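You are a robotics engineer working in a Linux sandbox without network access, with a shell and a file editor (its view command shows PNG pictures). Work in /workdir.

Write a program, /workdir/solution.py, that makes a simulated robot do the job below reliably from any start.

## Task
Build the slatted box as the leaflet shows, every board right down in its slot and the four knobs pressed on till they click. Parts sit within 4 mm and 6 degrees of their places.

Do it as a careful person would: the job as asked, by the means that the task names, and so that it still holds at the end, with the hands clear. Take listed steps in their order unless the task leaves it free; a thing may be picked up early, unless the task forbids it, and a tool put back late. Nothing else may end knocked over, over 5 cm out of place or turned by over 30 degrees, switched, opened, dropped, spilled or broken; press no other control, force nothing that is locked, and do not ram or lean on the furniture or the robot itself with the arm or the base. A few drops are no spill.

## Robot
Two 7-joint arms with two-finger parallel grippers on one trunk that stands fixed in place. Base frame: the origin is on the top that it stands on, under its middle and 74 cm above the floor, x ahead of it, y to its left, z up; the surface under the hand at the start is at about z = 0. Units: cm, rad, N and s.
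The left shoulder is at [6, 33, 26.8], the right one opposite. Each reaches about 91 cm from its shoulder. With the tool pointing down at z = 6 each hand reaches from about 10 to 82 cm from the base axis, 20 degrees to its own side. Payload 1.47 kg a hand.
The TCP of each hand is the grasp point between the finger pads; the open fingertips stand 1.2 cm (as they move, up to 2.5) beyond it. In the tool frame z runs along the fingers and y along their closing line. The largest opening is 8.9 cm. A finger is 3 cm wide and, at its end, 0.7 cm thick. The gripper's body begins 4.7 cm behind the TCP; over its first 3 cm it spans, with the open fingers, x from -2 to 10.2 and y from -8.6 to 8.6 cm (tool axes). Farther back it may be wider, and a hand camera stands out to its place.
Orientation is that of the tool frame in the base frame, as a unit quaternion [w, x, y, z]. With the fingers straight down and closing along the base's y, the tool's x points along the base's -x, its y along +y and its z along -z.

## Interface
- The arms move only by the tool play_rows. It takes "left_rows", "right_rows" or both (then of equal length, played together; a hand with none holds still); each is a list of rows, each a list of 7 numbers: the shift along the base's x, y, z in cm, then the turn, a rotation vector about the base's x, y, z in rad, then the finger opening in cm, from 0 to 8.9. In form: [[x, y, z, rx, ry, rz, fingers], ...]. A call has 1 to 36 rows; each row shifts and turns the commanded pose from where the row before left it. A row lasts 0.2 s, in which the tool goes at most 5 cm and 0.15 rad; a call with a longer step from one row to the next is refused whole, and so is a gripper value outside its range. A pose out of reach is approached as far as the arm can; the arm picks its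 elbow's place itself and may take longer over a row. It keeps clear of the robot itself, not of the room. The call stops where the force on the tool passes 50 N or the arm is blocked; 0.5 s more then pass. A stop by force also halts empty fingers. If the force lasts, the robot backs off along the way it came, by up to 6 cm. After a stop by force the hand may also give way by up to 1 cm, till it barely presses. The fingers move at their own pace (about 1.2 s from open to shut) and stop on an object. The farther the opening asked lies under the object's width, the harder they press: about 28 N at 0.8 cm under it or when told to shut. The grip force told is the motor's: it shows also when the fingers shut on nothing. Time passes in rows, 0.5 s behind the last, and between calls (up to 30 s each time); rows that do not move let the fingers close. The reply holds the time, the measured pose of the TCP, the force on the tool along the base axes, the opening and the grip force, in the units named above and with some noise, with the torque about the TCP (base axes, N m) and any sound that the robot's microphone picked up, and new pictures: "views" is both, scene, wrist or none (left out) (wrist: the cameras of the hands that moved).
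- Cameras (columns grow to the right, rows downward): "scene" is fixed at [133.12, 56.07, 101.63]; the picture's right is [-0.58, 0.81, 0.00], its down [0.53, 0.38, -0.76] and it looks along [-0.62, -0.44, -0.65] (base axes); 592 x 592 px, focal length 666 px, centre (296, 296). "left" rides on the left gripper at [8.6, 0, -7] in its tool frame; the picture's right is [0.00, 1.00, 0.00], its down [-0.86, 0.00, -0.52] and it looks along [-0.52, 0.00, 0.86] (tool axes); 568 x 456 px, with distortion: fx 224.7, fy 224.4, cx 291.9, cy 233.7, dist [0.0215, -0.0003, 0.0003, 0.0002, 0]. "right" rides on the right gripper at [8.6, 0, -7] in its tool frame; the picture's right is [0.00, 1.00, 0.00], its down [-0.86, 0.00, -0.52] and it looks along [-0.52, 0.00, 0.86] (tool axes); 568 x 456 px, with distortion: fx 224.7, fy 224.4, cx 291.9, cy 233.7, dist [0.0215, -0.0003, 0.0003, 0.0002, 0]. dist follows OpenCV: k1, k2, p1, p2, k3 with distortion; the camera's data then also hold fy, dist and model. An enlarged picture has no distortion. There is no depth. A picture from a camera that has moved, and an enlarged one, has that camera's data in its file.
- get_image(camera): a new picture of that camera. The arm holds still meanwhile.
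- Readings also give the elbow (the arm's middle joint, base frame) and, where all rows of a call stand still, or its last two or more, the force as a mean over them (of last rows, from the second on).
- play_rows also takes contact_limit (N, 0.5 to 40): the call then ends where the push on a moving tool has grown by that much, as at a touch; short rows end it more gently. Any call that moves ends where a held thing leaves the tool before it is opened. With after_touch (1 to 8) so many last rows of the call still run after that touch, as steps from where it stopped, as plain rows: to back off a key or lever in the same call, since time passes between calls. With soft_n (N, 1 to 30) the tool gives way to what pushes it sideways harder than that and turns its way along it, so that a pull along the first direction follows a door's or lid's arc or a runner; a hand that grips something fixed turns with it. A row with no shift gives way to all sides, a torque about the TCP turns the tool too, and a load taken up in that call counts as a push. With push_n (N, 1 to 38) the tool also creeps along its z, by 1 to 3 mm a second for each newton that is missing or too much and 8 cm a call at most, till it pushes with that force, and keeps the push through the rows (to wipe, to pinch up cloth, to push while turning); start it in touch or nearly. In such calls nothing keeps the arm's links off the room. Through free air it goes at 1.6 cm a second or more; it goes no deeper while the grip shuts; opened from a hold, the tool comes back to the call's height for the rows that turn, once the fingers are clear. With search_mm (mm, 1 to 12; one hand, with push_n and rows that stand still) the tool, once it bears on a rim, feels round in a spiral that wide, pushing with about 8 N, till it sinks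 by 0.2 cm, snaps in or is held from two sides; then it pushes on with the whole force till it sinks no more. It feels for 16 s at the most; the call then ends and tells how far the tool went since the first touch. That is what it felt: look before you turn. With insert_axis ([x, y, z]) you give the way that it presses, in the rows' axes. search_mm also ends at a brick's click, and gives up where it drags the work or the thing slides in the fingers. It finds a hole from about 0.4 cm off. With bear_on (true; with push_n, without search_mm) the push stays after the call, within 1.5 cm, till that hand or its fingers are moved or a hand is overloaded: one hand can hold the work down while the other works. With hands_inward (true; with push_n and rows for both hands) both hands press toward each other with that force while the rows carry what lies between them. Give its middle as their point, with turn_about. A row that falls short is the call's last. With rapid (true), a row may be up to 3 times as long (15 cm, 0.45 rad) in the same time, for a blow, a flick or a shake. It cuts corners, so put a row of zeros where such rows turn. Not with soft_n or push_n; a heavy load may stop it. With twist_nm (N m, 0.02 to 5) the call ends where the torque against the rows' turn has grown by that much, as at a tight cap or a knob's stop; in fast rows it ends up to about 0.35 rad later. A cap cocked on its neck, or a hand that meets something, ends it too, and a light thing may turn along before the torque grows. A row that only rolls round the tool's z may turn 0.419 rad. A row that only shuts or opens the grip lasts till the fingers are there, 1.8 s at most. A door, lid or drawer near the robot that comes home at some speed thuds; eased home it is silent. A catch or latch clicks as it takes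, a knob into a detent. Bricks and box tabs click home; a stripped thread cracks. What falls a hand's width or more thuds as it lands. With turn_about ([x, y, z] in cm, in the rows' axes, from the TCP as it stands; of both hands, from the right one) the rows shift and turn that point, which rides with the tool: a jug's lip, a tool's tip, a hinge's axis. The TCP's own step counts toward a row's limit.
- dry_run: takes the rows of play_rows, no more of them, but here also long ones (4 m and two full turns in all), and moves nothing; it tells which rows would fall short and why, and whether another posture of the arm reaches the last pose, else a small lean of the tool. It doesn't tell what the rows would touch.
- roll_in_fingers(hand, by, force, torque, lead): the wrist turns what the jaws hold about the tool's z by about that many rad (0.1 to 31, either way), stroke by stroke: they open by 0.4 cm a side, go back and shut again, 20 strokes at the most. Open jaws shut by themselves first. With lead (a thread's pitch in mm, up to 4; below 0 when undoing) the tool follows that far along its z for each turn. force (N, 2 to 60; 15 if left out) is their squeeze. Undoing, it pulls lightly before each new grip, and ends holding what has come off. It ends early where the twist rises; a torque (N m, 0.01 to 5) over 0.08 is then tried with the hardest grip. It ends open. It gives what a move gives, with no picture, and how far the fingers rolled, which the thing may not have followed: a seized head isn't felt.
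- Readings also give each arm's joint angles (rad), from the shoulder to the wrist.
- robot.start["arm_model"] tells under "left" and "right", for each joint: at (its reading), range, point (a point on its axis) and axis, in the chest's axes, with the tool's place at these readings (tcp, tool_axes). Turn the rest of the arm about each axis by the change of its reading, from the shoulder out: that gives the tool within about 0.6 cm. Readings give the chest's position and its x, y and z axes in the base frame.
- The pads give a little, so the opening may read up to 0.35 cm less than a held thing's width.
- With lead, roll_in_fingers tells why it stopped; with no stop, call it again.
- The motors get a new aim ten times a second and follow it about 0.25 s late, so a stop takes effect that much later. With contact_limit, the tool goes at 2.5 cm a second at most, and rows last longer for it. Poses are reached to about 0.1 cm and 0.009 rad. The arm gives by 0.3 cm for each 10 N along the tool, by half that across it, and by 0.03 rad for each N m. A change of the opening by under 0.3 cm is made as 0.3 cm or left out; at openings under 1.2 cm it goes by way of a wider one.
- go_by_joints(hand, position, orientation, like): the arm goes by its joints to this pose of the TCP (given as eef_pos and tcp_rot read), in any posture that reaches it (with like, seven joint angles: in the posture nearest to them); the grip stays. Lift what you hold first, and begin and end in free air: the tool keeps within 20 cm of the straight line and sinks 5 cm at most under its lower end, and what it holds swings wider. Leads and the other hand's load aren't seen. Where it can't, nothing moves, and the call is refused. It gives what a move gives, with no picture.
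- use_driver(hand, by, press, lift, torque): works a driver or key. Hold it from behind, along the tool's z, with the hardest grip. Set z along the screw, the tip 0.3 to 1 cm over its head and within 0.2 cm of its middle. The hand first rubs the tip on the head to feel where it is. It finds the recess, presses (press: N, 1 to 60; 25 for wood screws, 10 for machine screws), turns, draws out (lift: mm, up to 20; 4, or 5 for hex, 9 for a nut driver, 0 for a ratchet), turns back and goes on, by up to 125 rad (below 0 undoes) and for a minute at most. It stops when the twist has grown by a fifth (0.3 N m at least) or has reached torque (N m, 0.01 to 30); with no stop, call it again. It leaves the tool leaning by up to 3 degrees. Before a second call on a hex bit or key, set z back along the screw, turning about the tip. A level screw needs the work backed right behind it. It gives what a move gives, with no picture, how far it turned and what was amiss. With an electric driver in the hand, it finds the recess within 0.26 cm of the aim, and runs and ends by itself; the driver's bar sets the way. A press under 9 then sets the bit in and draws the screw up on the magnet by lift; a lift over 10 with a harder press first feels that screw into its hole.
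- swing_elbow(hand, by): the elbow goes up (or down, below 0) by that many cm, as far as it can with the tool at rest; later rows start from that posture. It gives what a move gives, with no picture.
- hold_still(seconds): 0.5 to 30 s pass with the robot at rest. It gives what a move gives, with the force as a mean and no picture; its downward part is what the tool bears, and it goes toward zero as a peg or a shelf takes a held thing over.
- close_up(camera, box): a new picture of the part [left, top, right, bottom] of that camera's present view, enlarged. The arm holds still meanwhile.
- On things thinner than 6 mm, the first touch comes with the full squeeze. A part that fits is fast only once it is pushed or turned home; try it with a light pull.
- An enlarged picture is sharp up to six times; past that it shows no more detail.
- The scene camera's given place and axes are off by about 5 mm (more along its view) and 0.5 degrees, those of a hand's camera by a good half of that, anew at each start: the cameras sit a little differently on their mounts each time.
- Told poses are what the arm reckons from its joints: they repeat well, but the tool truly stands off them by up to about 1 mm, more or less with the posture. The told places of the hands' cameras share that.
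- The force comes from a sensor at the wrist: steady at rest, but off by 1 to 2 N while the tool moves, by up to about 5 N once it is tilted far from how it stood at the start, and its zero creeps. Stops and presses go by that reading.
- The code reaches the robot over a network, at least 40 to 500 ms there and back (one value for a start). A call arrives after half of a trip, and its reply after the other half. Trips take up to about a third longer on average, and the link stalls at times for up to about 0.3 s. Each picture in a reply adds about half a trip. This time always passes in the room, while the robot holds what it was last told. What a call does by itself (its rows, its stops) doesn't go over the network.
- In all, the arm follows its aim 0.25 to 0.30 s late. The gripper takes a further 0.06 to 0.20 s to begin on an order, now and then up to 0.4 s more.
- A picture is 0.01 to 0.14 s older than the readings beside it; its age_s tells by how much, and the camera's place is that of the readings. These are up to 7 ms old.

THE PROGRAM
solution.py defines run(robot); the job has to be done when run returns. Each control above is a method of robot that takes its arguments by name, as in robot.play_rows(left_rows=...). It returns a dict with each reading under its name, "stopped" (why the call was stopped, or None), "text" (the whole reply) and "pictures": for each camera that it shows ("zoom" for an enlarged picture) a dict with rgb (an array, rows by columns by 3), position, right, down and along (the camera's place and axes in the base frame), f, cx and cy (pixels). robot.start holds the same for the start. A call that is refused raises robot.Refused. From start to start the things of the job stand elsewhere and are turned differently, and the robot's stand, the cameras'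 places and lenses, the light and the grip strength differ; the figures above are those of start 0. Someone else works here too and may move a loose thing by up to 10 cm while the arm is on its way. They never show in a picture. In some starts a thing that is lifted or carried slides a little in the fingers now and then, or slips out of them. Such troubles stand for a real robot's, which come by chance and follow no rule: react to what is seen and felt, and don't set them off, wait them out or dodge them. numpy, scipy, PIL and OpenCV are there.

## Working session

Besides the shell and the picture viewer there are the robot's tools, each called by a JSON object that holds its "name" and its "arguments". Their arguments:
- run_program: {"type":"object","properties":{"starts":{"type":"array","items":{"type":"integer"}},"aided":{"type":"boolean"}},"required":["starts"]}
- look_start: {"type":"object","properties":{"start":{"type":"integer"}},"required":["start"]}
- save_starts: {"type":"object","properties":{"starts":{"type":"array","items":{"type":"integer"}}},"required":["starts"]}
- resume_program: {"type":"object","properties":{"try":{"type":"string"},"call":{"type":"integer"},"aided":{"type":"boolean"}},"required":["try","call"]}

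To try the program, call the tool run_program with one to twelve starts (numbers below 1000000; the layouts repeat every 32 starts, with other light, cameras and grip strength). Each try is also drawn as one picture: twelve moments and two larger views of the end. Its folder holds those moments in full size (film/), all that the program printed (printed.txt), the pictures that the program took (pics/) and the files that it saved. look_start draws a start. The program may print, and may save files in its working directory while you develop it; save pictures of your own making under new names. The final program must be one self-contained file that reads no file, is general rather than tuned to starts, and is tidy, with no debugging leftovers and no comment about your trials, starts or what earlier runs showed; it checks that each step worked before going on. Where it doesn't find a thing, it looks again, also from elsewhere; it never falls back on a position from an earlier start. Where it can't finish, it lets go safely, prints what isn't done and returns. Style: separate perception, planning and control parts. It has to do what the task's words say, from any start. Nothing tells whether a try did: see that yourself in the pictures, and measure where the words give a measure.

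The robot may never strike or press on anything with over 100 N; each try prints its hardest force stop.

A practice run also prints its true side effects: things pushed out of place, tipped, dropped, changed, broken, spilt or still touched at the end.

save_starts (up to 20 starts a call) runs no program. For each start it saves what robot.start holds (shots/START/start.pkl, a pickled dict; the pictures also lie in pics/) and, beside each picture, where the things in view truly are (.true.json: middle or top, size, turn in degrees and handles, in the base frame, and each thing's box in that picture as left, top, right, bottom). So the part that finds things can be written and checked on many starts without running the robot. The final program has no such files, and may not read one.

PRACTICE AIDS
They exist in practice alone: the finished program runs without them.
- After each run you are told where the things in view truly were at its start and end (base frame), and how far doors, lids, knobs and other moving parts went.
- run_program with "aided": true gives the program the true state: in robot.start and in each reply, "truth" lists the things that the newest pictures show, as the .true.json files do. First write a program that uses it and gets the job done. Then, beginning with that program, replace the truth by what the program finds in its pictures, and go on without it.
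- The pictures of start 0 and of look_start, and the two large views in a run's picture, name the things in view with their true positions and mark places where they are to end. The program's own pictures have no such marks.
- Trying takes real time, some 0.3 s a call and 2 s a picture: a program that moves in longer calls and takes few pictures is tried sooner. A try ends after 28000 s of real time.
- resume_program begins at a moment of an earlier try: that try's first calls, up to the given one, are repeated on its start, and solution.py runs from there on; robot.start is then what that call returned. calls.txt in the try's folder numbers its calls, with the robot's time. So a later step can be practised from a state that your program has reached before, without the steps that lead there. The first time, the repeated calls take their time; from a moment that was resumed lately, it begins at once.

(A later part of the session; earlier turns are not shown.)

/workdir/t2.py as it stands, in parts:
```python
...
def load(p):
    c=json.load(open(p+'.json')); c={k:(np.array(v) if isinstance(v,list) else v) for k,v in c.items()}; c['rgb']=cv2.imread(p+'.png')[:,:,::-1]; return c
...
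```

```bash
cd /workdir && cat src/f_job.py hook.py ev.sh build.py pv.py dv.py
```

```text
# ======================================================================================================
# The job
# ======================================================================================================

CLICK_FORCES = (12, 20, 26, 32, 38)
SEATING_FORCES = (8, 14)
TOLERANCE = 0.3               # by which a part may be off its place and still count as seated


class Stuck(Exception):
    """The job can't go on."""


class Builder:
    def __init__(self, robot):
        self.arms = {side: Arm(robot, side) for side in SIDES}
        self.scene = Scene()
        self.floor = None
        self.seats = []
        self.clicked = []         # the knobs that have been heard to click

    # ---- moving

    def travel(self, arm, goal, alone=True):
        """Takes a hand to a pose at carrying height or above; with `alone` the other makes room first."""
        for other in self.arms.values():
            if alone and other is not arm:
                self.travel(other, RESTS[other.side], alone=False)
        if np.abs(arm.tool - goal)[:3].max() > 0.2:
            for station in route(arm.side, arm.aim, goal, round(arm.opening, 1), self.scene.things, arm.load):
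                stopped = arm.glide(station, stride=3.5)
                if stopped:
                    raise Stuck(stopped)
                arm.raise_elbow()

    # ---- looking round

    def overviews(self):
        """Pairs of pictures of the table, from one lookout after the other."""
        for lookout in LOOKOUTS:
            views = []
            for side, arm in self.arms.items():
                self.travel(arm, lookout[side], alone=False)
                views.append(arm.look())
            yield views

    def survey(self):
        """Finds the floor board, the holders with their parts, the leaflet and the knobs."""
        scene, missing = self.scene, ["floor", *HOLDERS, "leaflet"]
        for views in self.overviews():
            for kind in missing:
                scene.discover(views, kind)
            missing = [kind for kind in missing if not scene.of_kind(kind)]
            if not missing:
                scene.discover_knobs(views)
                return views
        raise Stuck("not found: " + ", ".join(missing))

    def calibrate(self, arm):
        """Learns how a hand's camera sits on its mount, from views of the floor board from three sides."""
        for _ in range(3):
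            views = []
            for turn in (-85, 0, 85):
                self.travel(arm, viewpoint(arm.side, self.floor.position, turn, 21))
                views.append(arm.look([self.floor]))
            if self.scene.calibrate(views, self.floor):
                return
            self.search(self.floor)
        raise Stuck("the floor board can't be made out clearly")

    def search(self, thing):
        """Looks all over the table for a thing, and its group, that isn't where it was."""
        if thing.kind == "knob" and not thing.support:
            return self.search_knobs()
        if not any(self.scene.relocate(views, thing) for views in self.overviews()):
            raise Stuck(f"lost sight of the {(thing.support or thing).kind}")

    def search_knobs(self):
        scene = self.scene
        scene.things = [thing for thing in scene.things if thing.kind != "knob" or thing.support]
        for views in self.overviews():
            scene.discover_knobs(views)
            if len(scene.of_kind("knob")) >= len(CORNERS):
                break

    # ---- taking and putting

    def sight(self, arm, transfer):
        """Looks at a part from where it is to be taken; False if the plan has to be made anew."""
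        part, scene = transfer.part, self.scene
        planned = part.pose = part.pose @ frame(yaw=transfer.pick_turn)
        self.travel(arm, hover_over(part.pose, transfer.grasp, part.support))
        view = arm.look(scene.group(part))
        if not scene.track([view], part):
            self.search(part)
            return False
        if part.support:
            fit([view], [part], scene.things, IN_SLOT, reach=0.7)
        scene.read_grooves(view)
        if part.solids is PLAIN_POST:
            self.travel(arm, viewpoint(arm.side, part.position, 0, 22))
            scene.read_grooves(arm.look([part]))
            return False
        if part.kind == "knob":
            part.pose = frame((*part.position[:2], 0), yaw_of(planned))
        return np.linalg.norm((part.pose - planned)[:3, 3]) < 1.5 and abs(yaw_of(inverse(planned) @ part.pose)) < 8

    def take(self, arm, part, grasp):
        """Comes down on a part, grips it and lifts it; False if the fingers didn't get it."""
        hover, goal = hover_over(part.pose, grasp, part.support), part.pose @ grasp
        way_up = (hover - goal)[:3, 3]
        near = shifted(goal, 5.5 * way_up / way_up[2])
        arm.glide(hover, near)
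        arm.settle(near, tolerance=0.15)
        if not arm.feel_along((goal - near)[:3, 3], 6):
            arm.settle(goal)
            arm.grip(0)
            if arm.holds(part.kind):
                arm.load, part.seat = (part, inverse(grasp)), None
                arm.glide(shifted(arm.aim, way_up), stride=1.5)
                return True
            arm.grip(OPENINGS[part.kind])
        arm.glide(hover)
        return False

    def take_aim(self, arm, seat, turn):
        """Looks at the part in the hand and at its seat: the tool's pose with the part seated.

        None if the seat isn't where it was.
        """
        part = arm.load[0]
        view = arm.look([part, seat.support or part])
        fit([view], [part], self.scene.things, IN_HAND, reach=1.0, pivot=arm.tool)
        arm.load = (part, inverse(arm.tool) @ part.pose)
        if seat.support and not self.scene.track([view], seat.support):
            return None
        return seat.pose @ frame(yaw=turn) @ inverse(arm.load[1])

    def insert(self, arm, seat, goal):
        """Lowers the part in the hand into its seat; True if it is felt to stand at the bottom."""
        part = arm.load[0]
        above = shifted(goal, (0, 0, seat.depth + 0.7))
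        arm.glide(above, stride=1.5)
        foot = part.corners()
        arm.settle(above, apply(inverse(arm.tool), foot[foot[:, 2] < foot[:, 2].min() + 0.5]))
        for limit in (7, 11):
            heights = [arm.aim[2, 3] - goal[2, 3]]
            while heights[-1] > -1.4:
                heights.append(heights[-1] - (0.5 if 1.0 < heights[-1] < seat.depth - 0.8 else 0.2))
            touched = arm.play([shifted(arm.aim, (0, 0, height - heights[0])) for height in heights[1:]],
                               contact_limit=limit)
            short = arm.tool[2, 3] - goal[2, 3]
            if short < 0.5:
                break
        return bool(touched) and short < 0.5

    def put(self, arm, seat, grasp):
        """Brings the part in the hand to a seat and lets it go there; False if it doesn't get in."""
        part = arm.load[0]
        for _ in range(5):
            cost, turn = best_turn(arm.side, part.kind, grasp, seat.pose, seat.support, seat.turns,
                                   self.scene.apart_from([part]))
            if cost == np.inf:
                return False
            self.travel(arm, hover_over(seat.pose @ frame(yaw=turn), grasp, seat.support))
            goal = self.take_aim(arm, seat, turn)
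            if goal is not None and seat.support and seat.pose[2, 3] + seat.depth < 5:
                arm.glide(shifted(goal, (0, 0, seat.depth + 2.5)))
                goal = self.take_aim(arm, seat, turn)
            if goal is not None and self.insert(arm, seat, goal):
                arm.load, part.pose, part.seat = None, seat.pose @ frame(yaw=turn), seat
                arm.grip(OPENINGS[part.kind])
                arm.rise(max(CARRY_HEIGHT - part.position[2], 4))
                return True
            arm.rise(CARRY_HEIGHT - part.position[2])
            if goal is None:
                self.search(seat.support)
        return False

    def press_down(self, arm, part, forces):
        """Presses on the middle of a part's top with the shut fingertips: by how much the top is then too high."""
        back, top = arm.aim, (*part.position[:2], part.corners()[:, 2].max())
        tip = (-np.clip(tilt_of(back) / 12, -1.3, 1.3), 0, fingertip_reach(0))
        above = shifted(back, top - apply(back, tip) + (0, 0, 1.5))
        arm.grip(0)
        arm.glide(above)
        arm.settle(above)
        touched = arm.feel_along((0, 0, -2.8), 5, stride=0.25)
        lowest = apply(arm.press(forces) if touched else arm.tool, tip)
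        arm.asked_opening = OPENINGS[part.kind]
        arm.glide(shifted(arm.aim, (0, 0, 1)), back)
        if not touched:
            raise Dropped
        return lowest[2] - top[2]

    def confirm(self, arm, part):
        """Makes sure that a part that has just been let go is right down in its place; False if it isn't."""
        if part.kind == "knob" and part.seat in self.seats:
            for _ in range(2):
                clicks = arm.clicks
                height = self.press_down(arm, part, CLICK_FORCES)
                if arm.clicks > clicks:
                    self.clicked.append(part)
                    return True
            return height < TOLERANCE
        view = arm.look([part, part.support or part])
        self.scene.track([view], part)
        return self.scene.misfit([view], part) < TOLERANCE or self.press_down(arm, part, SEATING_FORCES) < TOLERANCE

    def recover(self, arm, part, home):
        """Finds a part that has left the fingers."""
        part.pose, part.seat = home.pose, home
        arm.glide(at_height(arm.aim, max(arm.aim[2, 3], 26)))
        for turn in (-60, 60):
            self.travel(arm, viewpoint(arm.side, part.position, turn, 24))
            view = arm.look()
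            if part.kind == "knob":
                return self.search_knobs()
            if self.scene.misfit([view], part) < 1:
                return
        raise Stuck("dropped")

    def carry_out(self, transfer):
        arm, part = self.arms[transfer.side], transfer.part
        arm.asked_opening = OPENINGS[part.kind]
        if not self.sight(arm, transfer):
            return
        home = part.seat or Seat(part.kind, part.pose, None, 0.0, SYMMETRY[part.kind])
        try:
            for _ in range(3):
                if not self.take(arm, part, transfer.grasp):
                    return
                if not any(self.put(arm, seat, transfer.grasp) for seat in (transfer.seat, home)):
                    raise Stuck(f"a {part.kind} goes neither into its place nor back")
                if self.confirm(arm, part):
                    return
            raise Stuck(f"a {part.kind} doesn't go right down")
        except Dropped:
            self.recover(arm, part, home)

    # ---- the steps

    def free_seats(self, kind):
        return [seat for seat in self.seats
                if seat.kind == kind and all(thing.seat is not seat for thing in self.scene.things)]

    def do_step(self, kind):
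        for _ in range(6 * len(self.free_seats(kind))):
            parts = [part for part in self.scene.of_kind(kind) if part.seat not in self.seats]
            transfer = next_transfer(self.scene.things, parts, self.free_seats(kind))
            if transfer:
                self.carry_out(transfer)
            elif kind == "knob" and not parts:
                self.search_knobs()
            else:
                raise Stuck(f"no way to bring a {kind} to its place")
            if not self.free_seats(kind):
                return
        raise Stuck(f"too many attempts at a {kind}")

    def build(self):
        for arm in self.arms.values():
            arm.untwist()
        views = self.survey()
        self.floor = self.scene.of_kind("floor")[0]
        self.seats = [Seat(kind, place, self.floor, depth, SYMMETRY[kind])
                      for kind, depth, places in STEPS for place in places]
        for arm in reversed(self.arms.values()):
            self.calibrate(arm)
        for thing in self.scene.things:
            if thing is not self.floor and not thing.support:
                self.scene.track(views, thing)
        for kind, _, _ in STEPS:
            self.do_step(kind)
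        for arm in self.arms.values():
            self.travel(arm, RESTS[arm.side], alone=False)


def run(robot):
    try:
        Builder(robot).build()
    except Stuck as reason:
        print("Not done:", reason)
# ---- development hook (not part of the final program)
import pickle as _pk, time as _time, traceback as _tb, zlib as _zl
_LOG = open('log.txt', 'w'); _CALLS = []; _STATE = {'truth': [], 'n': 0}
def _log(*a):
    print(*a, file=_LOG, flush=True)
def _r(a, n=2): return np.round(np.asarray(a, float), n).tolist()
_NAMES = {'floor': 'mortised floor board', 'post': 'corner post', 'green slat': 'side slat', 'cream slat': 'side slat', 'end board': 'end board', 'divider': 'divider board', 'knob': 'post knob'}
_HT = {'floor': 1.8, 'post': 11.5, 'green slat': 4.6, 'cream slat': 4.6, 'end board': 9.2, 'divider': 9.2, 'knob': 2.3}
def _err(t):
    c = [q for q in _STATE['truth'] if q['name'] == _NAMES.get(t.kind)]
    if not c: return ''
    mid = apply(t.pose, (0, 0, _HT[t.kind] / 2))
    q = min(c, key=lambda q: np.linalg.norm(np.array(q['centre']) - mid))
    e = (mid - q['centre']) @ t.pose[:3, :3]
    return ' ERR(own axes) %s yaw %.1f tilt %s/%.1f' % (_r(e), wrap(2 * (yaw_of(t.pose) - q['yaw'])) / 2 if t.kind != 'knob' else 0, q['tilt'], lean_of(t.pose))
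class _Spy:
    def __init__(s, robot): s._r = robot; s.start = robot.start; s.Refused = robot.Refused
    def __getattr__(s, name):
        f = getattr(s._r, name)
        def call(**kw):
            rep = f(**kw); _STATE['n'] += 1
            if rep.get('pictures') and 'truth' in rep: _STATE['truth'] = rep['truth']
            keep = dict(rep); keep['pictures'] = {k: dict(v, rgb=cv2.imencode('.png', v['rgb'])[1]) for k, v in rep.get('pictures', {}).items()}
            _CALLS.append((name, kw, keep))
            if 'truth' in rep and rep.get('pictures'):
                for q in rep['truth']:
                    if q['tilt'] > 12 and q['name'] != 'leaflet': _log('TILTED #%d' % _STATE['n'], q['name'], q['centre'], q['yaw'], q['tilt'])
            side = 'left' if 'left_rows' in kw or kw.get('hand') == 'left' else 'right'
            if side + '_eef_pos' in rep:
                rows = np.array(kw.get(side + '_rows', [[0] * 7]))
                extra = [l for l in rep['text'].split('\n') if not l.startswith(('t:', 'left_', 'right_', 'chest', 'left joints', 'right joints', 'truth', 'TRUTH'))]
                _log(' #%d t=%.1f %s %dx%s g%.1f %s -> %s F%s T%s op %.2f/%.0f el%s %s' % (_STATE['n'], rep['t'], side[0], len(rows), _r(rows[:, :3].sum(0)), rows[-1, 6], {k: v for k, v in kw.items() if 'rows' not in k} or '', rep[side + '_eef_pos'], rep[side + '_wrist_force'], rep[side + '_torque'], rep[side + '_opening'], rep[side + '_finger_force'], _r(rep[side + '_elbow'], 0), ' | '.join(extra)[:400].replace("the force on the tool changed by as much as was asked; the commanded pose now lies on the row's line, as far along as the tool got", 'TOUCH')))
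                for l in extra:
                    if 'as much as was asked' not in l and l != 'heard: snap' and not (name == 'swing_elbow' and 'out of reach' in l): _log('EVENT #%d t=%.0f %s %s' % (_STATE['n'], rep['t'], rep[side + '_eef_pos'], l[:150]))
            else: _log(' #%d %s %s' % (_STATE['n'], name, kw))
            return rep
        return call
_fit0, _loc0, _agr0, _nt0, _gt0 = fit, locate, agreement, next_transfer, groove_turn
def fit(views, things, scene, spread, reach=1.0, pivot=None, calibrate=False):
    before = things[0].pose.copy(); _fit0(views, things, scene, spread, reach, pivot, calibrate)
    if not _STATE.get('quiet'):
        ref = before if pivot is None else pivot
        d = inverse(ref) @ things[0].pose @ inverse(before) @ ref
        due, met = outline_met(views, things, scene)
        _log('   fit %s(%d)%s moved %s rot %s met %.0f/%.0f=%.2f at %s %.1f%s' % (things[0].kind, len(things), ' in hand' if pivot is not None else '', _r(d[:3, 3]), _r(np.degrees(step_between(np.eye(4), d)[3:])), met, due, met / max(due, 1e-6), _r(things[0].position), yaw_of(things[0].pose), _err(things[0])))
        if calibrate: _log('   mount', _r(views[0].camera.mount[:3, 3]), _r(np.degrees(step_between(np.eye(4), views[0].camera.mount)[3:])), [round(float(_agr0([v], things, scene)), 2) for v in views])
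def locate(views, things, others, count=4):
    _STATE['quiet'] = True; res = _loc0(views, things, others, count); _STATE['quiet'] = False
    _log('   locate', things[0].kind, [(round(float(a), 2), _r(p[:2, 3], 1), round(yaw_of(p))) for a, p in res[:6]]); return res
def next_transfer(*a):
    t = _nt0(*a)
    if t: _log('PLAN %s %s %s -> %s tilt %.0f grasp %s cost %.1f' % (t.side, t.part.kind, _r(t.part.position, 1), _r(t.seat.pose[:3, 3], 1), tilt_of(t.grasp), _r(t.grasp[:3, 3], 1), t.cost))
    return t
def groove_turn(view, post, scene):
    r = _gt0(view, post, scene)
    c = [q for q in _STATE['truth'] if q['name'] == 'corner post' and np.linalg.norm(np.array(q['centre'][:2]) - post.position[:2]) < 2]
    _log('   grooves', r, 'yaw', None if r is None else round(wrap(yaw_of(post.pose) + r)), 'truth', [q['yaw'] for q in c]); return r
def _wrap(cls, name, when=lambda r: True):
    f = getattr(cls, name)
    def g(self, *a, **k):
        r = f(self, *a, **k)
        if when(r): _log('%s #%d %s %s -> %s' % ('NOTE' if name == 'misfit' and r < 0.3 or name == 'press_down' and a[1].kind == 'knob' else 'EVENT', _STATE['n'], name, [getattr(x, 'kind', '') for x in a], round(float(r), 2) if isinstance(r, float) else r))
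        return r
    setattr(cls, name, g)
for _n in ('insert', 'put', 'take', 'confirm'): _wrap(Builder, _n, lambda r: not r)
for _n in ('search', 'search_knobs', 'recover', 'press_down'): _wrap(Builder, _n)
for _n in ('track', 'calibrate'): _wrap(Scene, _n, lambda r: not r)
_wrap(Scene, 'misfit')
_run0 = run
def run(robot):
    t0 = _time.time()
    try: _run0(_Spy(robot))
    except Exception: _log(_tb.format_exc()); print(_tb.format_exc()[-600:])
    finally:
        if not _STATE.get('replay'): _pk.dump((robot.start, _CALLS), open('calls.pkl', 'wb'))
        print('calls', len(_CALLS), 'real', round(_time.time() - t0), 'cpu', round(_time.process_time()))
#!/bin/bash
# compact events of a batch: ev.sh 016
for d in /workdir/runs/$1_*; do echo "== $(basename $d): $(tail -2 $d/printed.txt | tr '\n' ' ' | cut -c1-150) snaps $(grep -c 'heard: snap' $d/log.txt)"; grep -E "^EVENT|^TILTED|Error" $d/log.txt | cut -c1-${2:-170} | head -${3:-14}; done
import glob,sys
src=''.join(open(f).read() for f in sorted(glob.glob('/workdir/src/[a-y]_*.py')))
open('/workdir/core.py','w').write(src)
extra=''.join('\n\n'+open(f).read() for f in sys.argv[1:] if f!='-')
if len(sys.argv)>1: open('/workdir/solution.py','w').write(src+extra)
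import pickle,sys,cv2,numpy as np
st,C=pickle.load(open(f'runs/{sys.argv[1]}/calls.pkl','rb'))
ims=[]
for k in sys.argv[2:]:
    im=cv2.imdecode(list(C[int(k)-1][2]['pictures'].values())[0]['rgb'],1)[:,:,::-1]; im=cv2.resize(im,(568,456)); cv2.putText(im,k,(5,25),0,.8,(0,0,255),2); ims.append(im)
n=min(3,len(ims))
while len(ims)%n: ims.append(ims[0]*0)
cv2.imwrite('pics/pv.png',np.vstack([np.hstack(ims[i:i+n]) for i in range(0,len(ims),n)]))
from core import *
import core, pickle, time
import stats
def undist(c):
    c=dict(c)
    if 'dist' in c:
        K=np.array([[c['f'],0,c['cx']-.5],[0,c['fy'],c['cy']-.5],[0,0,1]]); K2=K.copy(); K2[1,1]=c['f']
        c['rgb']=cv2.undistort(c['rgb'],K,np.array(c['dist']),None,K2)
    return c
def tool_of(r,h):
    T=np.eye(4); q=r[h+'_tcp_rot']; T[:3,:3]=Rotation.from_quat([*q[1:],q[0]]).as_matrix(); T[:3,3]=r[h+'_eef_pos']; return T
def hand_of(r,h): return Thing('hand',tool_of(r,h),hand_shape(r[h+'_opening']))
def draw(view,things,scene,scale=1,reach=0.12):
    im=cv2.resize(view.rgb[:,:,::-1].astype(np.uint8),None,fx=scale,fy=scale,interpolation=cv2.INTER_CUBIC)
    for t in things:
        for e in outline(view,t,scene):
            tg,ok=find_edge(view,e,reach); px=view.project(e.points)[0]
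            for a,o in zip(px,ok):
                cv2.circle(im,tuple(int(v) for v in np.round((a+.5)*scale-.5)),1 if scale>1 else 0,(255,0,0) if o else (0,0,255),-1)
    return im
def rack(kind):
    R={'post holder':[('post',(x,y,1.0)) for x in(-3.1,3.1) for y in(-3.1,3.1)],
       'board holder':[('end board',(0,-4.3,.8)),('divider',(0,0,.8)),('end board',(0,4.3,.8))],
       'slat holder':[('cream slat',(0,6.3,.5)),('green slat',(0,2.1,.5)),('cream slat',(0,-2.1,.5)),('green slat',(0,-6.3,.5))]}.get(kind,[])
    return [Thing(kind,frame())]+[Thing(k,frame(p)) for k,p in R]
```

```bash
cd /workdir && grep -n "PLAN" runs/016_start0/log.txt | head -20; awk '/#10[5-9] |#1[1-3][0-9] /{p=1} /#15[3-9] /{p=0} p' runs/016_start0/log.txt | cut -c1-260 | head -90
```

```text
44:PLAN left post [49.8, 32.6, 1.0] -> [70.3, -7.7, 0.6] tilt 30 grasp [0.0, 0.0, 9.4] cost 5.1
75:PLAN left post [43.7, 32.3, 1.0] -> [48.8, -19.9, 0.6] tilt 20 grasp [0.0, 0.0, 9.4] cost 2.0
104:PLAN right post [48.9, -20.0, 0.5] -> [70.3, -20.1, 0.6] tilt 10 grasp [0.0, 0.0, 9.4] cost 1.4
132:PLAN left post [49.6, 38.8, 1.1] -> [48.7, -20.0, 0.6] tilt 20 grasp [0.0, 0.0, 9.4] cost 2.0
161:PLAN left post [43.4, 38.4, 1.0] -> [49.0, -7.6, 0.6] tilt 0 grasp [0.0, 0.0, 9.4] cost 1.1
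188:PLAN left divider [59.1, 21.1, 1.0] -> [59.5, -13.9, 0.6] tilt 20 grasp [0.0, 0.0, 8.2] cost 3.4
 #105 t=226.0 l 9x[2.74, -22.98, -0.03] g0.0  -> [48.9, -7.58, 24.39] F[0.0, 0.1, 0.3] T[-0.03, 0.01, -0.01] op 2.60/28 el[20.0, 23.0, 52.0] 
 #106 close_up {'camera': 'left', 'box': [84, 0, 568, 388]}
   fit post(1) in hand moved [-0.13, 0.08, -0.07] rot [-0.01, 0.24, 0.05] met 27/28=0.96 at [48.83, -7.66, 15.06] -90.4 ERR(own axes) [0.06, -0.01, 0.01] yaw -0.4 tilt 0/0.4
   fit floor(4) moved [-0.08, -0.04, 0.01] rot [0.12, 0.0, 0.05] met 101/103=0.98 at [59.54, -13.87, 0.01] -0.3 ERR(own axes) [0.04, -0.07, 0.01] yaw -0.3 tilt 0/0.1
 #107 t=228.6 l 8x[0.09, 0.02, -10.74] g0.0  -> [48.94, -7.52, 13.7] F[0.3, -0.1, -0.1] T[0.0, 0.05, -0.02] op 2.60/28 el[22.0, 23.0, 50.0] 
 #108 close_up {'camera': 'left', 'box': [80, 0, 568, 392]}
   fit post(1) in hand moved [-0.03, 0.01, 0.03] rot [0.05, 0.29, 0.01] met 27/28=0.95 at [48.86, -7.58, 4.34] -90.3 ERR(own axes) [-0.01, 0.01, -0.01] yaw -0.3 tilt 0/0.5
   fit floor(4) moved [-0.0, 0.0, 0.01] rot [0.11, 0.08, 0.04] met 91/93=0.98 at [59.53, -13.87, 0.01] -0.3 ERR(own axes) [0.03, -0.07, 0.01] yaw -0.3 tilt 0/0.1
 #109 t=230.5 l 4x[0.06, -0.01, -1.77] g0.0  -> [49.03, -7.5, 11.94] F[0.3, -0.1, 0.0] T[0.0, 0.05, -0.01] op 2.60/28 el[22.0, 22.0, 49.0] 
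 #110 t=233.8 l 17x[0.0, 0.0, -3.4] g0.0 {'contact_limit': 7} -> [49.02, -7.55, 9.96] F[0.1, 0.3, 0.9] T[-0.02, 0.06, -0.01] op 2.60/29 el[23.0, 22.0, 49.0] stopped in row 14 (left hand): TOUCH
 #111 t=235.0 l 1x[0.0, 0.0, 0.0] g4.2  -> [49.02, -7.55, 9.94] F[0.3, 0.1, 0.3] T[-0.02, 0.05, -0.01] op 4.20/0 el[23.0, 22.0, 49.0] 
 #112 t=237.6 l 10x[0.0, 0.0, 14.36] g4.2  -> [49.0, -7.53, 24.31] F[0.1, 0.1, 0.1] T[-0.02, 0.01, -0.02] op 4.20/0 el[20.0, 23.0, 51.0] 
 #113 close_up {'camera': 'left', 'box': [235, 0, 514, 224]}
   fit floor(5) moved [-0.0, 0.01, 0.0] rot [0.1, 0.06, -0.0] met 122/124=0.98 at [59.53, -13.86, 0.0] -0.3 ERR(own axes) [0.03, -0.06, 0.0] yaw -0.3 tilt 0/0.1
   fit post(1) moved [-0.02, 0.0, 0.04] rot [-0.07, 0.05, -0.12] met 29/29=0.99 at [48.87, -7.59, 0.66] -90.4 ERR(own axes) [0.0, 0.08, 0.01] yaw -0.4 tilt 0/0.2
NOTE #113 misfit ['', 'post'] -> 0.04
PLAN left divider [59.1, 21.1, 1.0] -> [59.5, -13.9, 0.6] tilt 20 grasp [0.0, 0.0, 8.2] cost 3.4
 #114 t=241.2 l 11x[10.1, 28.61, -1.11] g2.6  -> [59.16, 21.14, 23.26] F[0.1, 0.3, -0.4] T[-0.06, 0.0, -0.02] op 2.60/0 el[12.0, 32.0, 56.0] 
 #115 close_up {'camera': 'left', 'box': [215, 178, 370, 303]}
   fit board holder(4) moved [0.08, 0.01, 0.06] rot [0.12, -0.01, 0.19] met 63/64=0.99 at [59.19, 21.08, 0.06] -3.8
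   fit divider(1) moved [-0.0, 0.1, 0.0] rot [0.68, 0.0, -0.04] met 27/27=1.00 at [59.19, 21.18, 0.86] -3.8 ERR(own axes) [-0.02, 0.11, 0.06] yaw 0.2 tilt 0/0.8
 #116 t=244.1 l 10x[0.05, -0.03, -8.66] g2.6  -> [59.17, 20.99, 14.53] F[-0.1, 0.7, -0.6] T[-0.1, -0.04, -0.04] op 2.60/0 el[16.0, 31.0, 55.0] 
 #117 t=247.2 l 12x[0.0, 0.0, -5.5] g2.6 {'contact_limit': 6} -> [59.15, 21.03, 9.03] F[0.1, 0.5, -0.4] T[-0.07, 0.0, -0.04] op 2.60/0 el[19.0, 30.0, 54.0] 
 #118 t=248.6 l 1x[0.0, 0.0, 0.0] g0.0  -> [59.15, 21.03, 9.0] F[0.2, 0.4, -0.5] T[-0.07, 0.01, -0.03] op 0.72/28 el[19.0, 30.0, 54.0] 
 #119 t=251.6 l 12x[0.0, 0.0, 14.14] g0.0  -> [59.25, 21.02, 23.28] F[0.2, 0.5, -1.1] T[-0.08, -0.02, -0.03] op 0.72/28 el[12.0, 32.0, 56.0] 
 #120 t=255.0 l 14x[0.35, -34.9, -0.01] g0.0  -> [59.55, -13.86, 23.26] F[-0.3, -0.5, -0.1] T[0.07, -0.05, 0.01] op 0.72/27 el[27.0, 22.0, 45.0] 
 #121 close_up {'camera': 'left', 'box': [116, 162, 470, 447]}
   fit divider(1) in hand moved [0.06, 0.09, 0.21] rot [0.03, 1.45, 0.03] met 15/16=0.95 at [59.5, -14.18, 14.89] -90.4 ERR(own axes) [0.07, -0.02, -0.12] yaw -0.4 tilt 0/1.3
   fit floor(5) moved [-0.01, 0.02, 0.04] rot [-0.01, -0.03, -0.0] met 178/187=0.95 at [59.52, -13.83, 0.04] -0.3 ERR(own axes) [0.02, -0.03, 0.04] yaw -0.3 tilt 0/0.0
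 #122 t=257.9 l 8x[0.06, 0.16, -10.51] g0.0  -> [59.63, -13.68, 12.66] F[-0.7, -0.4, -0.7] T[0.03, -0.1, 0.03] op 0.72/28 el[29.0, 22.0, 43.0] 
 #123 close_up {'camera': 'left', 'box': [111, 146, 474, 438]}
   fit divider(1) in hand moved [0.03, 0.02, -0.09] rot [0.02, 0.55, -0.04] met 15/16=0.96 at [59.49, -13.89, 4.38] -90.3 ERR(own axes) [0.14, 0.01, -0.12] yaw -0.3 tilt 1/0.6
   fit floor(5) moved [-0.02, -0.01, 0.04] rot [0.03, -0.1, -0.06] met 106/118=0.90 at [59.5, -13.85, 0.04] -0.3 ERR(own axes) [-0.0, -0.05, 0.04] yaw -0.3 tilt 0/0.1
 #124 t=260.0 l 4x[-0.03, -0.03, -1.87] g0.0  -> [59.65, -13.66, 10.85] F[-0.5, -0.6, -0.3] T[0.08, -0.07, 0.01] op 0.72/28 el[29.0, 21.0, 42.0] 
 #125 t=262.4 l 17x[0.0, 0.0, -3.4] g0.0 {'contact_limit': 7} -> [59.64, -13.73, 9.9] F[-0.9, 0.1, 0.7] T[0.09, -0.05, 0.02] op 0.72/28 el[29.0, 21.0, 42.0] stopped in row 9 (left hand): TOUCH
 #126 t=264.6 l 12x[0.0, 0.0, -2.4] g0.0 {'contact_limit': 11} -> [59.65, -13.78, 9.73] F[-1.0, -0.9, 0.8] T[0.01, -0.03, 0.02] op 0.72/27 el[29.0, 21.0, 42.0] stopped in row 7 (left hand): TOUCH
EVENT #126 insert ['', 'divider', ''] -> False
 #127 t=267.0 l 9x[0.0, 0.0, 13.55] g0.0  -> [59.6, -13.75, 23.22] F[-0.7, -0.5, -0.6] T[0.05, -0.1, 0.02] op 0.72/28 el[27.0, 21.0, 44.0] 
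 #128 close_up {'camera': 'left', 'box': [117, 156, 469, 439]}
   fit divider(1) in hand moved [0.03, -0.03, -0.02] rot [-0.02, 0.09, 0.04] met 15/16=0.97 at [59.52, -13.86, 14.97] -90.3 ERR(own axes) [0.18, 0.02, -0.13] yaw -0.3 tilt 4/0.3
   fit floor(5) moved [0.07, 0.02, 0.06] rot [-0.0, -0.09, 0.06] met 182/189=0.96 at [59.57, -13.83, 0.06] -0.3 ERR(own axes) [0.07, -0.03, 0.06] yaw -0.3 tilt 0/0.1
 #129 t=269.9 l 8x[0.0, 0.09, -10.64] g0.0  -> [59.69, -13.59, 12.58] F[-0.5, -0.1, -0.4] T[0.0, -0.07, 0.02] op 0.72/28 el[28.0, 22.0, 43.0] 
 #130 close_up {'camera': 'left', 'box': [110, 143, 479, 439]}
   fit divider(1) in hand moved [0.01, 0.02, 0.03] rot [0.02, -0.36, -0.03] met 16/16=1.00 at [59.63, -13.72, 4.3] -90.4 ERR(own axes) [0.24, 0.01, -0.2] yaw -0.4 tilt 4/0.3
   fit floor(5) moved [-0.04, -0.02, 0.04] rot [0.03, -0.07, -0.03] met 109/119=0.92 at [59.53, -13.85, 0.04] -0.3 ERR(own axes) [0.02, -0.05, 0.04] yaw -0.3 tilt 0/0.1
 #131 t=272.0 l 4x[-0.05, -0.04, -1.78] g0.0  -> [59.55, -13.64, 10.86] F[-0.3, -0.3, -0.1] T[0.04, -0.05, 0.02] op 0.72/28 el[29.0, 21.0, 42.0] 
 #132 t=274.6 l 17x[0.0, 0.0, -3.4] g0.0 {'contact_limit': 7} -> [59.6, -13.69, 9.76] F[-0.7, -0.2, 0.9] T[0.06, -0.09, 0.03] op 0.72/28 el[29.0, 21.0, 42.0] stopped in row 10 (left hand): TOUCH
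 #133 t=276.6 l 12x[0.0, 0.0, -2.4] g0.0 {'contact_limit': 11} -> [59.59, -13.7, 9.67] F[-0.4, -0.3, -0.3] T[0.03, -0.06, 0.01] op 0.72/28 el[29.0, 21.0, 42.0] stopped in row 7 (left hand): TOUCH
EVENT #133 insert ['', 'divider', ''] -> False
 #134 t=279.0 l 9x[0.0, 0.0, 13.61] g0.0  -> [59.57, -13.64, 23.22] F[-0.3, -0.5, -0.5] T[0.04, -0.05, 0.01] op 0.72/28 el[27.0, 22.0, 44.0] 
 #135 t=280.2 l 3x[-0.07, -0.18, -0.06] g0.0  -> [59.43, -13.82, 23.17] F[-0.5, -0.3, -0.3] T[0.03, -0.06, 0.02] op 0.72/28 el[27.0, 22.0, 45.0] 
 #136 close_up {'camera': 'left', 'box': [117, 157, 467, 439]}
   fit divider(1) in hand moved [0.05, -0.01, 0.01] rot [-0.0, -0.0, 0.0] met 16/16=1.00 at [59.37, -14.3, 14.91] -90.5 ERR(own axes) [0.35, -0.04, -0.2] yaw -0.5 tilt 3/1.9
   fit floor(5) moved [0.02, -0.0, 0.05] rot [0.0, -0.09, 0.05] met 178/187=0.95 at [59.55, -13.85, 0.05] -0.3 ERR(own axes) [0.05, -0.05, 0.05] yaw -0.3 tilt 0/0.1
 #137 t=283.1 l 8x[0.14, 0.21, -10.57] g0.0  -> [59.62, -13.54, 12.62] F[-0.5, -0.3, -0.2] T[0.04, -0.06, 0.02] op 0.72/28 el[28.0, 22.0, 43.0] 
 #138 close_up {'camera': 'left', 'box': [110, 143, 478, 438]}
   fit divider(1) in hand moved [0.0, -0.01, -0.03] rot [0.0, 0.14, -0.02] met 16/16=0.99 at [59.58, -13.79, 4.38] -89.9 ERR(own axes) [0.27, -0.04, -0.12] yaw 0.1 tilt 5/0.3
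   fit floor(5) moved [-0.01, 0.0, 0.04] rot [0.03, -0.07, -0.06] met 109/119=0.92 at [59.54, -13.85, 0.04] -0.3 ERR(own axes) [0.04, -0.05, 0.04] yaw -0.3 tilt 0/0.1
 #139 t=285.1 l 4x[-0.02, -0.05, -1.84] g0.0  -> [59.62, -13.66, 10.73] F[-0.4, -0.1, -0.2] T[0.01, -0.06, 0.01] op 0.72/28 el[29.0, 21.0, 42.0] 
 #140 t=287.8 l 17x[0.0, 0.0, -3.4] g0.0 {'contact_limit': 7} -> [59.64, -13.73, 9.63] F[-0.8, -0.3, 0.4] T[0.06, -0.04, 0.03] op 0.72/28 el[29.0, 21.0, 42.0] stopped in row 10 (left hand): TOUCH
 #141 t=289.7 l 11x[0.0, 0.0, -2.2] g0.0 {'contact_limit': 11} -> [59.59, -13.76, 9.5] F[-0.6, -1.0, 0.9] T[0.02, -0.02, 0.02] op 0.72/28 el[29.0, 21.0, 42.0] stopped in row 7 (left hand): TOUCH
EVENT #141 insert ['', 'divider', ''] -> False
 #142 t=292.2 l 9x[0.0, 0.0, 13.74] g0.0  -> [59.54, -13.7, 23.29] F[-0.4, -0.5, -0.4] T[0.05, -0.05, 0.01] op 0.72/28 el[27.0, 22.0, 44.0] 
 #143 close_up {'camera': 'left', 'box': [115, 156, 467, 439]}
   fit divider(1) in hand moved [0.02, -0.02, 0.02] rot [-0.02, -0.36, 0.03] met 16/16=0.99 at [59.47, -13.88, 15.03] -90.4 ERR(own axes) [0.41, -0.02, -0.27] yaw -0.4 tilt 7/0.4
   fit floor(5) moved [0.05, -0.01, 0.04] rot [-0.05, -0.12, 0.03] met 179/187=0.96 at [59.59, -13.85, 0.04] -0.3 ERR(own axes) [0.09, -0.05, 0.04] yaw -0.3 tilt 0/0.1
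 #144 t=295.2 l 8x[0.05, 0.12, -10.66] g0.0  -> [59.68, -13.53, 12.63] F[-0.5, -0.3, -0.3] T[0.04, -0.07, 0.01] op 0.72/28 el[28.0, 22.0, 43.0] 
 #145 close_up {'camera': 'left', 'box': [109, 143, 477, 439]}
   fit divider(1) in hand moved [0.02, 0.01, -0.0] rot [-0.01, -0.17, 0.04] met 16/16=0.99 at [59.62, -13.76, 4.38] -90.4 ERR(own axes) [0.37, 0.02, -0.22] yaw -0.4 tilt 6/0.2
   fit floor(5) moved [-0.06, -0.0, 0.04] rot [0.05, -0.11, -0.03] met 109/118=0.92 at [59.54, -13.86, 0.04] -0.3 ERR(own axes) [0.03, -0.06, 0.04] yaw -0.3 tilt 0/0.1
 #146 t=297.3 l 4x[-0.07, -0.03, -1.82] g0.0  -> [59.62, -13.58, 10.86] F[-0.4, -0.3, -0.3] T[0.04, -0.06, 0.02] op 0.72/28 el[29.0, 22.0, 42.0] 
 #147 t=300.0 l 17x[0.0, 0.0, -3.4] g0.0 {'contact_limit': 7} -> [59.59, -13.65, 9.54] F[-0.7, -0.5, 0.6] T[0.07, -0.05, 0.02] op 0.72/28 el[29.0, 22.0, 42.0] stopped in row 11 (left hand): TOUCH
 #148 t=301.9 l 11x[0.0, 0.0, -2.2] g0.0 {'contact_limit': 11} -> [59.57, -13.64, 9.41] F[-0.8, -1.0, 1.0] T[0.02, -0.06, 0.03] op 0.72/28 el[29.0, 22.0, 42.0] stopped in row 7 (left hand): TOUCH
EVENT #148 insert ['', 'divider', ''] -> False
 #149 t=304.3 l 9x[0.0, 0.0, 13.84] g0.0  -> [59.58, -13.62, 23.35] F[-0.5, -0.6, -0.6] T[0.06, -0.07, 0.03] op 0.72/28 el[27.0, 22.0, 44.0] 
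 #150 t=305.6 l 3x[-0.06, -0.23, -0.09] g0.0  -> [59.53, -13.87, 23.19] F[-0.6, 0.0, -0.2] T[0.0, -0.09, 0.02] op 0.72/27 el[27.0, 22.0, 45.0] 
 #151 close_up {'camera': 'left', 'box': [116, 155, 469, 439]}
   fit divider(1) in hand moved [-0.0, -0.0, 0.03] rot [-0.01, -0.26, 0.03] met 15/16=0.97 at [59.49, -14.27, 14.92] -90.5 ERR(own axes) [0.49, -0.02, -0.29] yaw -0.5 tilt 7/1.0
   fit floor(5) moved [0.04, 0.0, 0.05] rot [-0.02, -0.08, 0.08] met 180/187=0.96 at [59.58, -13.85, 0.05] -0.2 ERR(own axes) [0.08, -0.05, 0.05] yaw -0.2 tilt 0/0.1
 #152 t=308.5 l 8x[0.1, 0.28, -10.56] g0.0  -> [59.68, -13.44, 12.58] F[-0.7, -0.3, -0.3] T[0.04, -0.09, 0.03] op 0.72/27 el[28.0, 22.0, 43.0] 
```

```bash
cd /workdir && grep -n -B7 -A1 "left the tool" runs/016_start35/log.txt | cut -c1-230 | head -50; echo ======; awk '/ #229 /{p=1} / #240 /{p=0} p' runs/016_start2/log.txt | cut -c1-200; python - <<'E'
import pickle,numpy as np
P=[]
for s in range(32):
    st=pickle.load(open(f'shots/{s}/start.pkl','rb')); c=st['pictures']['scene']; P.append([*c['position'],c['f'],*c['along']])
P=np.array(P); print(P.min(0).round(2),P.max(0).round(2), c.keys())
E
```

```text
143- #80 t=188.3 l 9x[-3.77, 23.09, 0.05] g4.2  -> [37.83, 34.99, 24.34] F[-0.1, 0.2, 0.2] T[-0.03, 0.0, 0.01] op 4.21/0 el[-4.0, 33.0, 55.0] 
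144- #81 close_up {'camera': 'left', 'box': [181, 92, 348, 226]}
145-   fit post holder(2) moved [-0.04, 0.02, -0.04] rot [0.07, -0.04, -0.0] met 66/66=1.00 at [41.56, 37.31, -0.04] -102.9
146-   fit post(1) moved [0.0, -0.0, 0.01] rot [0.01, -0.02, -0.17] met 26/26=1.00 at [37.84, 34.98, 0.96] -103.1 ERR(own axes) [0.1, 0.05, -0.09] yaw -0.1 tilt 0/0.1
147- #82 t=191.7 l 10x[0.01, 0.02, -8.51] g4.2  -> [37.89, 35.06, 15.82] F[0.3, 0.0, 0.4] T[0.0, 0.06, 0.0] op 4.21/0 el[-2.0, 33.0, 56.0] 
148- #83 t=194.9 l 12x[0.0, 0.0, -5.5] g4.2 {'contact_limit': 6} -> [37.9, 35.02, 10.33] F[0.0, 0.1, 0.2] T[-0.01, 0.01, 0.0] op 4.21/0 el[2.0, 33.0, 56.0] 
149- #84 t=196.4 l 1x[0.0, 0.0, 0.0] g0.0  -> [37.89, 35.03, 10.33] F[0.0, 0.2, 0.0] T[-0.03, 0.04, 0.0] op 2.59/28 el[3.0, 33.0, 56.0] 
150: #85 t=198.4 l 12x[0.0, 0.0, 14.04] g0.0  -> [37.91, 35.03, 17.74] F[0.5, 0.2, 0.4] T[-0.02, 0.08, 0.0] op 0.00/19 el[-2.0, 33.0, 55.0] stopped in row 7 (left hand): the held thing left the tool; the commanded pose is now the 
151:EVENT #85 t=198 [37.91, 35.03, 17.74] stopped in row 7 (left hand): the held thing left the tool; the commanded pose is now the measured one
152- #86 t=200.6 l 7x[0.0, 0.0, 8.26] g0.0  -> [37.86, 35.01, 26.04] F[0.1, 0.0, 0.1] T[0.01, 0.02, 0.0] op 0.00/22 el[-5.0, 33.0, 55.0] 
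--
165- #93 t=214.2 l 12x[0.0, 0.0, -5.5] g4.2 {'contact_limit': 6} -> [37.76, 34.97, 10.36] F[0.1, 0.6, 0.3] T[-0.1, 0.03, 0.0] op 4.16/0 el[2.0, 31.0, 56.0] 
166- #94 t=215.8 l 1x[0.0, 0.0, 0.0] g0.0  -> [37.74, 34.97, 10.36] F[0.2, 0.2, 0.0] T[-0.04, 0.04, 0.0] op 2.59/28 el[2.0, 31.0, 56.0] 
167- #95 t=219.0 l 12x[0.0, 0.0, 14.02] g0.0  -> [37.79, 35.02, 24.35] F[-0.3, 0.5, -0.1] T[-0.08, -0.04, 0.01] op 2.59/28 el[-4.0, 30.0, 54.0] 
168- #96 t=222.2 l 12x[7.27, -33.74, 0.03] g0.0  -> [45.01, 1.19, 24.36] F[0.1, 0.0, 0.3] T[0.0, 0.02, 0.01] op 2.59/28 el[14.0, 30.0, 55.0] 
169- #97 close_up {'camera': 'left', 'box': [84, 0, 568, 388]}
170-   fit post(1) in hand moved [0.04, 0.05, 0.24] rot [-0.01, -3.15, 0.03] met 30/31=0.96 at [44.57, 1.12, 14.73] -88.4 ERR(own axes) [0.07, -0.03, -0.03] yaw -0.4 tilt 3/2.9
171-   fit floor(4) moved [-0.02, -0.01, 0.04] rot [-0.01, -0.03, 0.1] met 102/103=0.98 at [55.95, -4.63, 0.04] -178.3 ERR(own axes) [-0.05, 0.14, 0.04] yaw -0.3 tilt 0/0.0
172: #98 t=224.6 l 8x[-0.01, 0.07, -10.4] g0.0  -> [45.06, 1.31, 17.66] F[0.1, 0.3, 0.7] T[-0.04, 0.01, 0.0] op 0.00/20 el[15.0, 29.0, 55.0] heard: thud | stopped in row 6 (left hand): the held thing left the tool; the commanded p
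173-EVENT #98 t=225 [45.06, 1.31, 17.66] heard: thud
174:EVENT #98 t=225 [45.06, 1.31, 17.66] stopped in row 6 (left hand): the held thing left the tool; the commanded pose is now the measured one
175- #99 t=226.8 l 7x[0.0, 0.0, 8.34] g0.0  -> [45.04, 1.29, 26.02] F[0.1, 0.2, 0.2] T[-0.03, 0.02, 0.0] op 0.00/20 el[13.0, 30.0, 56.0] 
======
 #229 close_up {'camera': 'right', 'box': [233, 70, 482, 270]}
   fit slat holder(3) moved [-0.09, -0.05, 0.01] rot [0.05, -0.15, 0.03] met 129/135=0.95 at [56.27, -31.34, 0.01] 67.4
   fit cream slat(1) moved [0.08, 0.02, 0.01] rot [0.19, 0.02, -0.06] met 47/48=0.99 at [50.46, -28.84, 0.53] 67.3 ERR(own axes) [-0.06, 0.01, 0.03] yaw -0.7 tilt 0/0.3
 #230 t=573.4 r 10x[0.02, -0.04, -8.94] g2.4  -> [51.7, -25.93, 10.9] F[-0.3, -0.3, -0.1] T[0.02, -0.03, 0.03] op 2.41/0 el[17.0, -30.0, 54.0] 
 #231 t=576.7 r 12x[0.0, 0.0, -5.5] g2.4 {'contact_limit': 6} -> [51.76, -25.89, 5.39] F[-0.2, -0.3, 0.1] T[0.03, -0.02, 0.03] op 2.41/0 el[20.0, -29.0, 53.0] 
 #232 t=578.4 r 1x[0.0, 0.0, 0.0] g0.0  -> [51.76, -25.88, 5.4] F[-0.6, -0.3, 0.0] T[0.03, -0.07, 0.04] op 0.69/28 el[20.0, -29.0, 53.0] 
 #233 t=581.7 r 12x[0.0, 0.0, 14.47] g0.0  -> [51.72, -25.86, 19.97] F[-0.2, -0.3, -0.6] T[0.03, -0.02, 0.04] op 0.69/28 el[13.0, -31.0, 56.0] 
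 #234 t=585.1 r 12x[7.47, 34.04, 0.06] g0.0  -> [59.2, 8.15, 20.04] F[-0.1, -0.6, 0.1] T[0.08, 0.0, 0.04] op 0.73/28 el[25.0, -18.0, 44.0] 
TILTED #235 side slat [60.2, 6.0, 13.3] 129.0 35
 #235 close_up {'camera': 'right', 'box': [0, 32, 460, 401]}
   fit cream slat(1) in hand moved [-0.03, -0.02, 0.01] rot [0.02, -0.36, -0.06] met 4/32=0.12 at [61.51, 5.84, 15.07] 135.1 ERR(own axes) [-1.06, -0.82, 4.06] yaw 6.1 tilt 35/0.5
   fit floor(10) moved [0.22, -0.07, 0.09] rot [0.33, -0.02, 0.11] met 228/247=0.92 at [56.77, 1.49, 0.09] 135.1 ERR(own axes) [0.09, 0.09, 0.09] yaw 0.1 tilt 0/0.3
 #236 t=588.5 r 5x[-0.08, 0.27, -3.06] g0.0  -> [59.11, 8.38, 17.11] F[0.4, 0.2, 1.8] T[0.05, -0.05, 0.08] op 0.73/28 el[25.0, -18.0, 44.0] 
 #237 t=590.7 r 26x[0.0, 0.0, -7.0] g0.0 {'contact_limit': 7} -> [59.17, 8.41, 16.57] F[0.2, 0.2, 1.6] T[0.05, 0.02, 0.02] op 0.73/28 el[25.0, -18.0, 44.0] stopped in row 7 (right hand): TOUCH
 #238 t=592.9 r 24x[0.0, 0.0, -6.6] g0.0 {'contact_limit': 11} -> [59.19, 8.46, 16.55] F[0.6, 0.6, 1.5] T[0.07, -0.05, 0.04] op 0.73/28 el[25.0, -18.0, 44.0] stopped in row 7 (right hand): TOUCH
EVENT #238 insert ['', 'cream slat', ''] -> False
 #239 t=594.7 r 4x[0.0, 0.0, 3.45] g0.0  -> [59.16, 8.36, 20.02] F[-0.3, -0.3, 0.1] T[0.06, -0.01, 0.02] op 0.73/28 el[25.0, -18.0, 44.0] 
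[ 74.8  -55.79  63.44 458.2   -0.68  -0.78  -0.83] [ 1.4020e+02  1.1221e+02  1.1356e+02  8.1330e+02 -1.8000e-01  5.3000e-01
 -5.0000e-01] dict_keys(['position', 'right', 'down', 'along', 'f', 'cx', 'cy', 'age_s', 'rgb'])
```

```bash
cd /workdir && python pv.py 016_start0 121 123 145 && cp pics/pv.png pics/pv0.png && python pv.py 016_start2 235 240 && python - <<'E'
import pickle,numpy as np
for s in range(32):
    st=pickle.load(open(f'/workdir/shots/{s}/start.pkl','rb')); c=st['pictures']['scene']; p=np.array(c['position']); d=p-[57,0,5]
    print(s,'az %.0f el %.0f dist %.0f cm/px %.2f'%(np.degrees(np.arctan2(d[1],d[0])),np.degrees(np.arctan2(d[2],np.hypot(*d[:2]))),np.linalg.norm(d),np.linalg.norm(d)/c['f']),end=' | ')
E
```

```text
0 az 36 el 46 dist 135 cm/px 0.20 | 1 az 62 el 36 dist 103 cm/px 0.15 | 2 az 44 el 50 dist 104 cm/px 0.19 | 3 az 65 el 59 dist 102 cm/px 0.19 | 4 az 65 el 37 dist 98 cm/px 0.16 | 5 az 57 el 49 dist 94 cm/px 0.15 | 6 az 63 el 48 dist 136 cm/px 0.17 | 7 az 75 el 45 dist 106 cm/px 0.17 | 8 az 37 el 42 dist 94 cm/px 0.18 | 9 az 40 el 48 dist 133 cm/px 0.18 | 10 az 46 el 48 dist 139 cm/px 0.18 | 11 az 30 el 48 dist 133 cm/px 0.19 | 12 az 70 el 33 dist 143 cm/px 0.18 | 13 az 69 el 52 dist 128 cm/px 0.16 | 14 az 61 el 38 dist 111 cm/px 0.17 | 15 az 62 el 40 dist 97 cm/px 0.17 | 16 az -52 el 45 dist 98 cm/px 0.19 | 17 az 69 el 43 dist 138 cm/px 0.17 | 18 az 63 el 57 dist 100 cm/px 0.18 | 19 az -57 el 52 dist 109 cm/px 0.24 | 20 az 39 el 35 dist 131 cm/px 0.19 | 21 az 64 el 46 dist 109 cm/px 0.20 | 22 az -47 el 53 dist 107 cm/px 0.23 | 23 az 42 el 54 dist 100 cm/px 0.17 | 24 az 75 el 49 dist 103 cm/px 0.17 | 25 az 66 el 47 dist 148 cm/px 0.19 | 26 az 67 el 51 dist 100 cm/px 0.17 | 27 az 58 el 43 dist 103 cm/px 0.17 | 28 az 62 el 43 dist 140 cm/px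 0.17 | 29 az 45 el 46 dist 145 cm/px 0.18 | 30 az 52 el 47 dist 137 cm/px 0.18 | 31 az -48 el 58 dist 110 cm/px 0.21 | 
```

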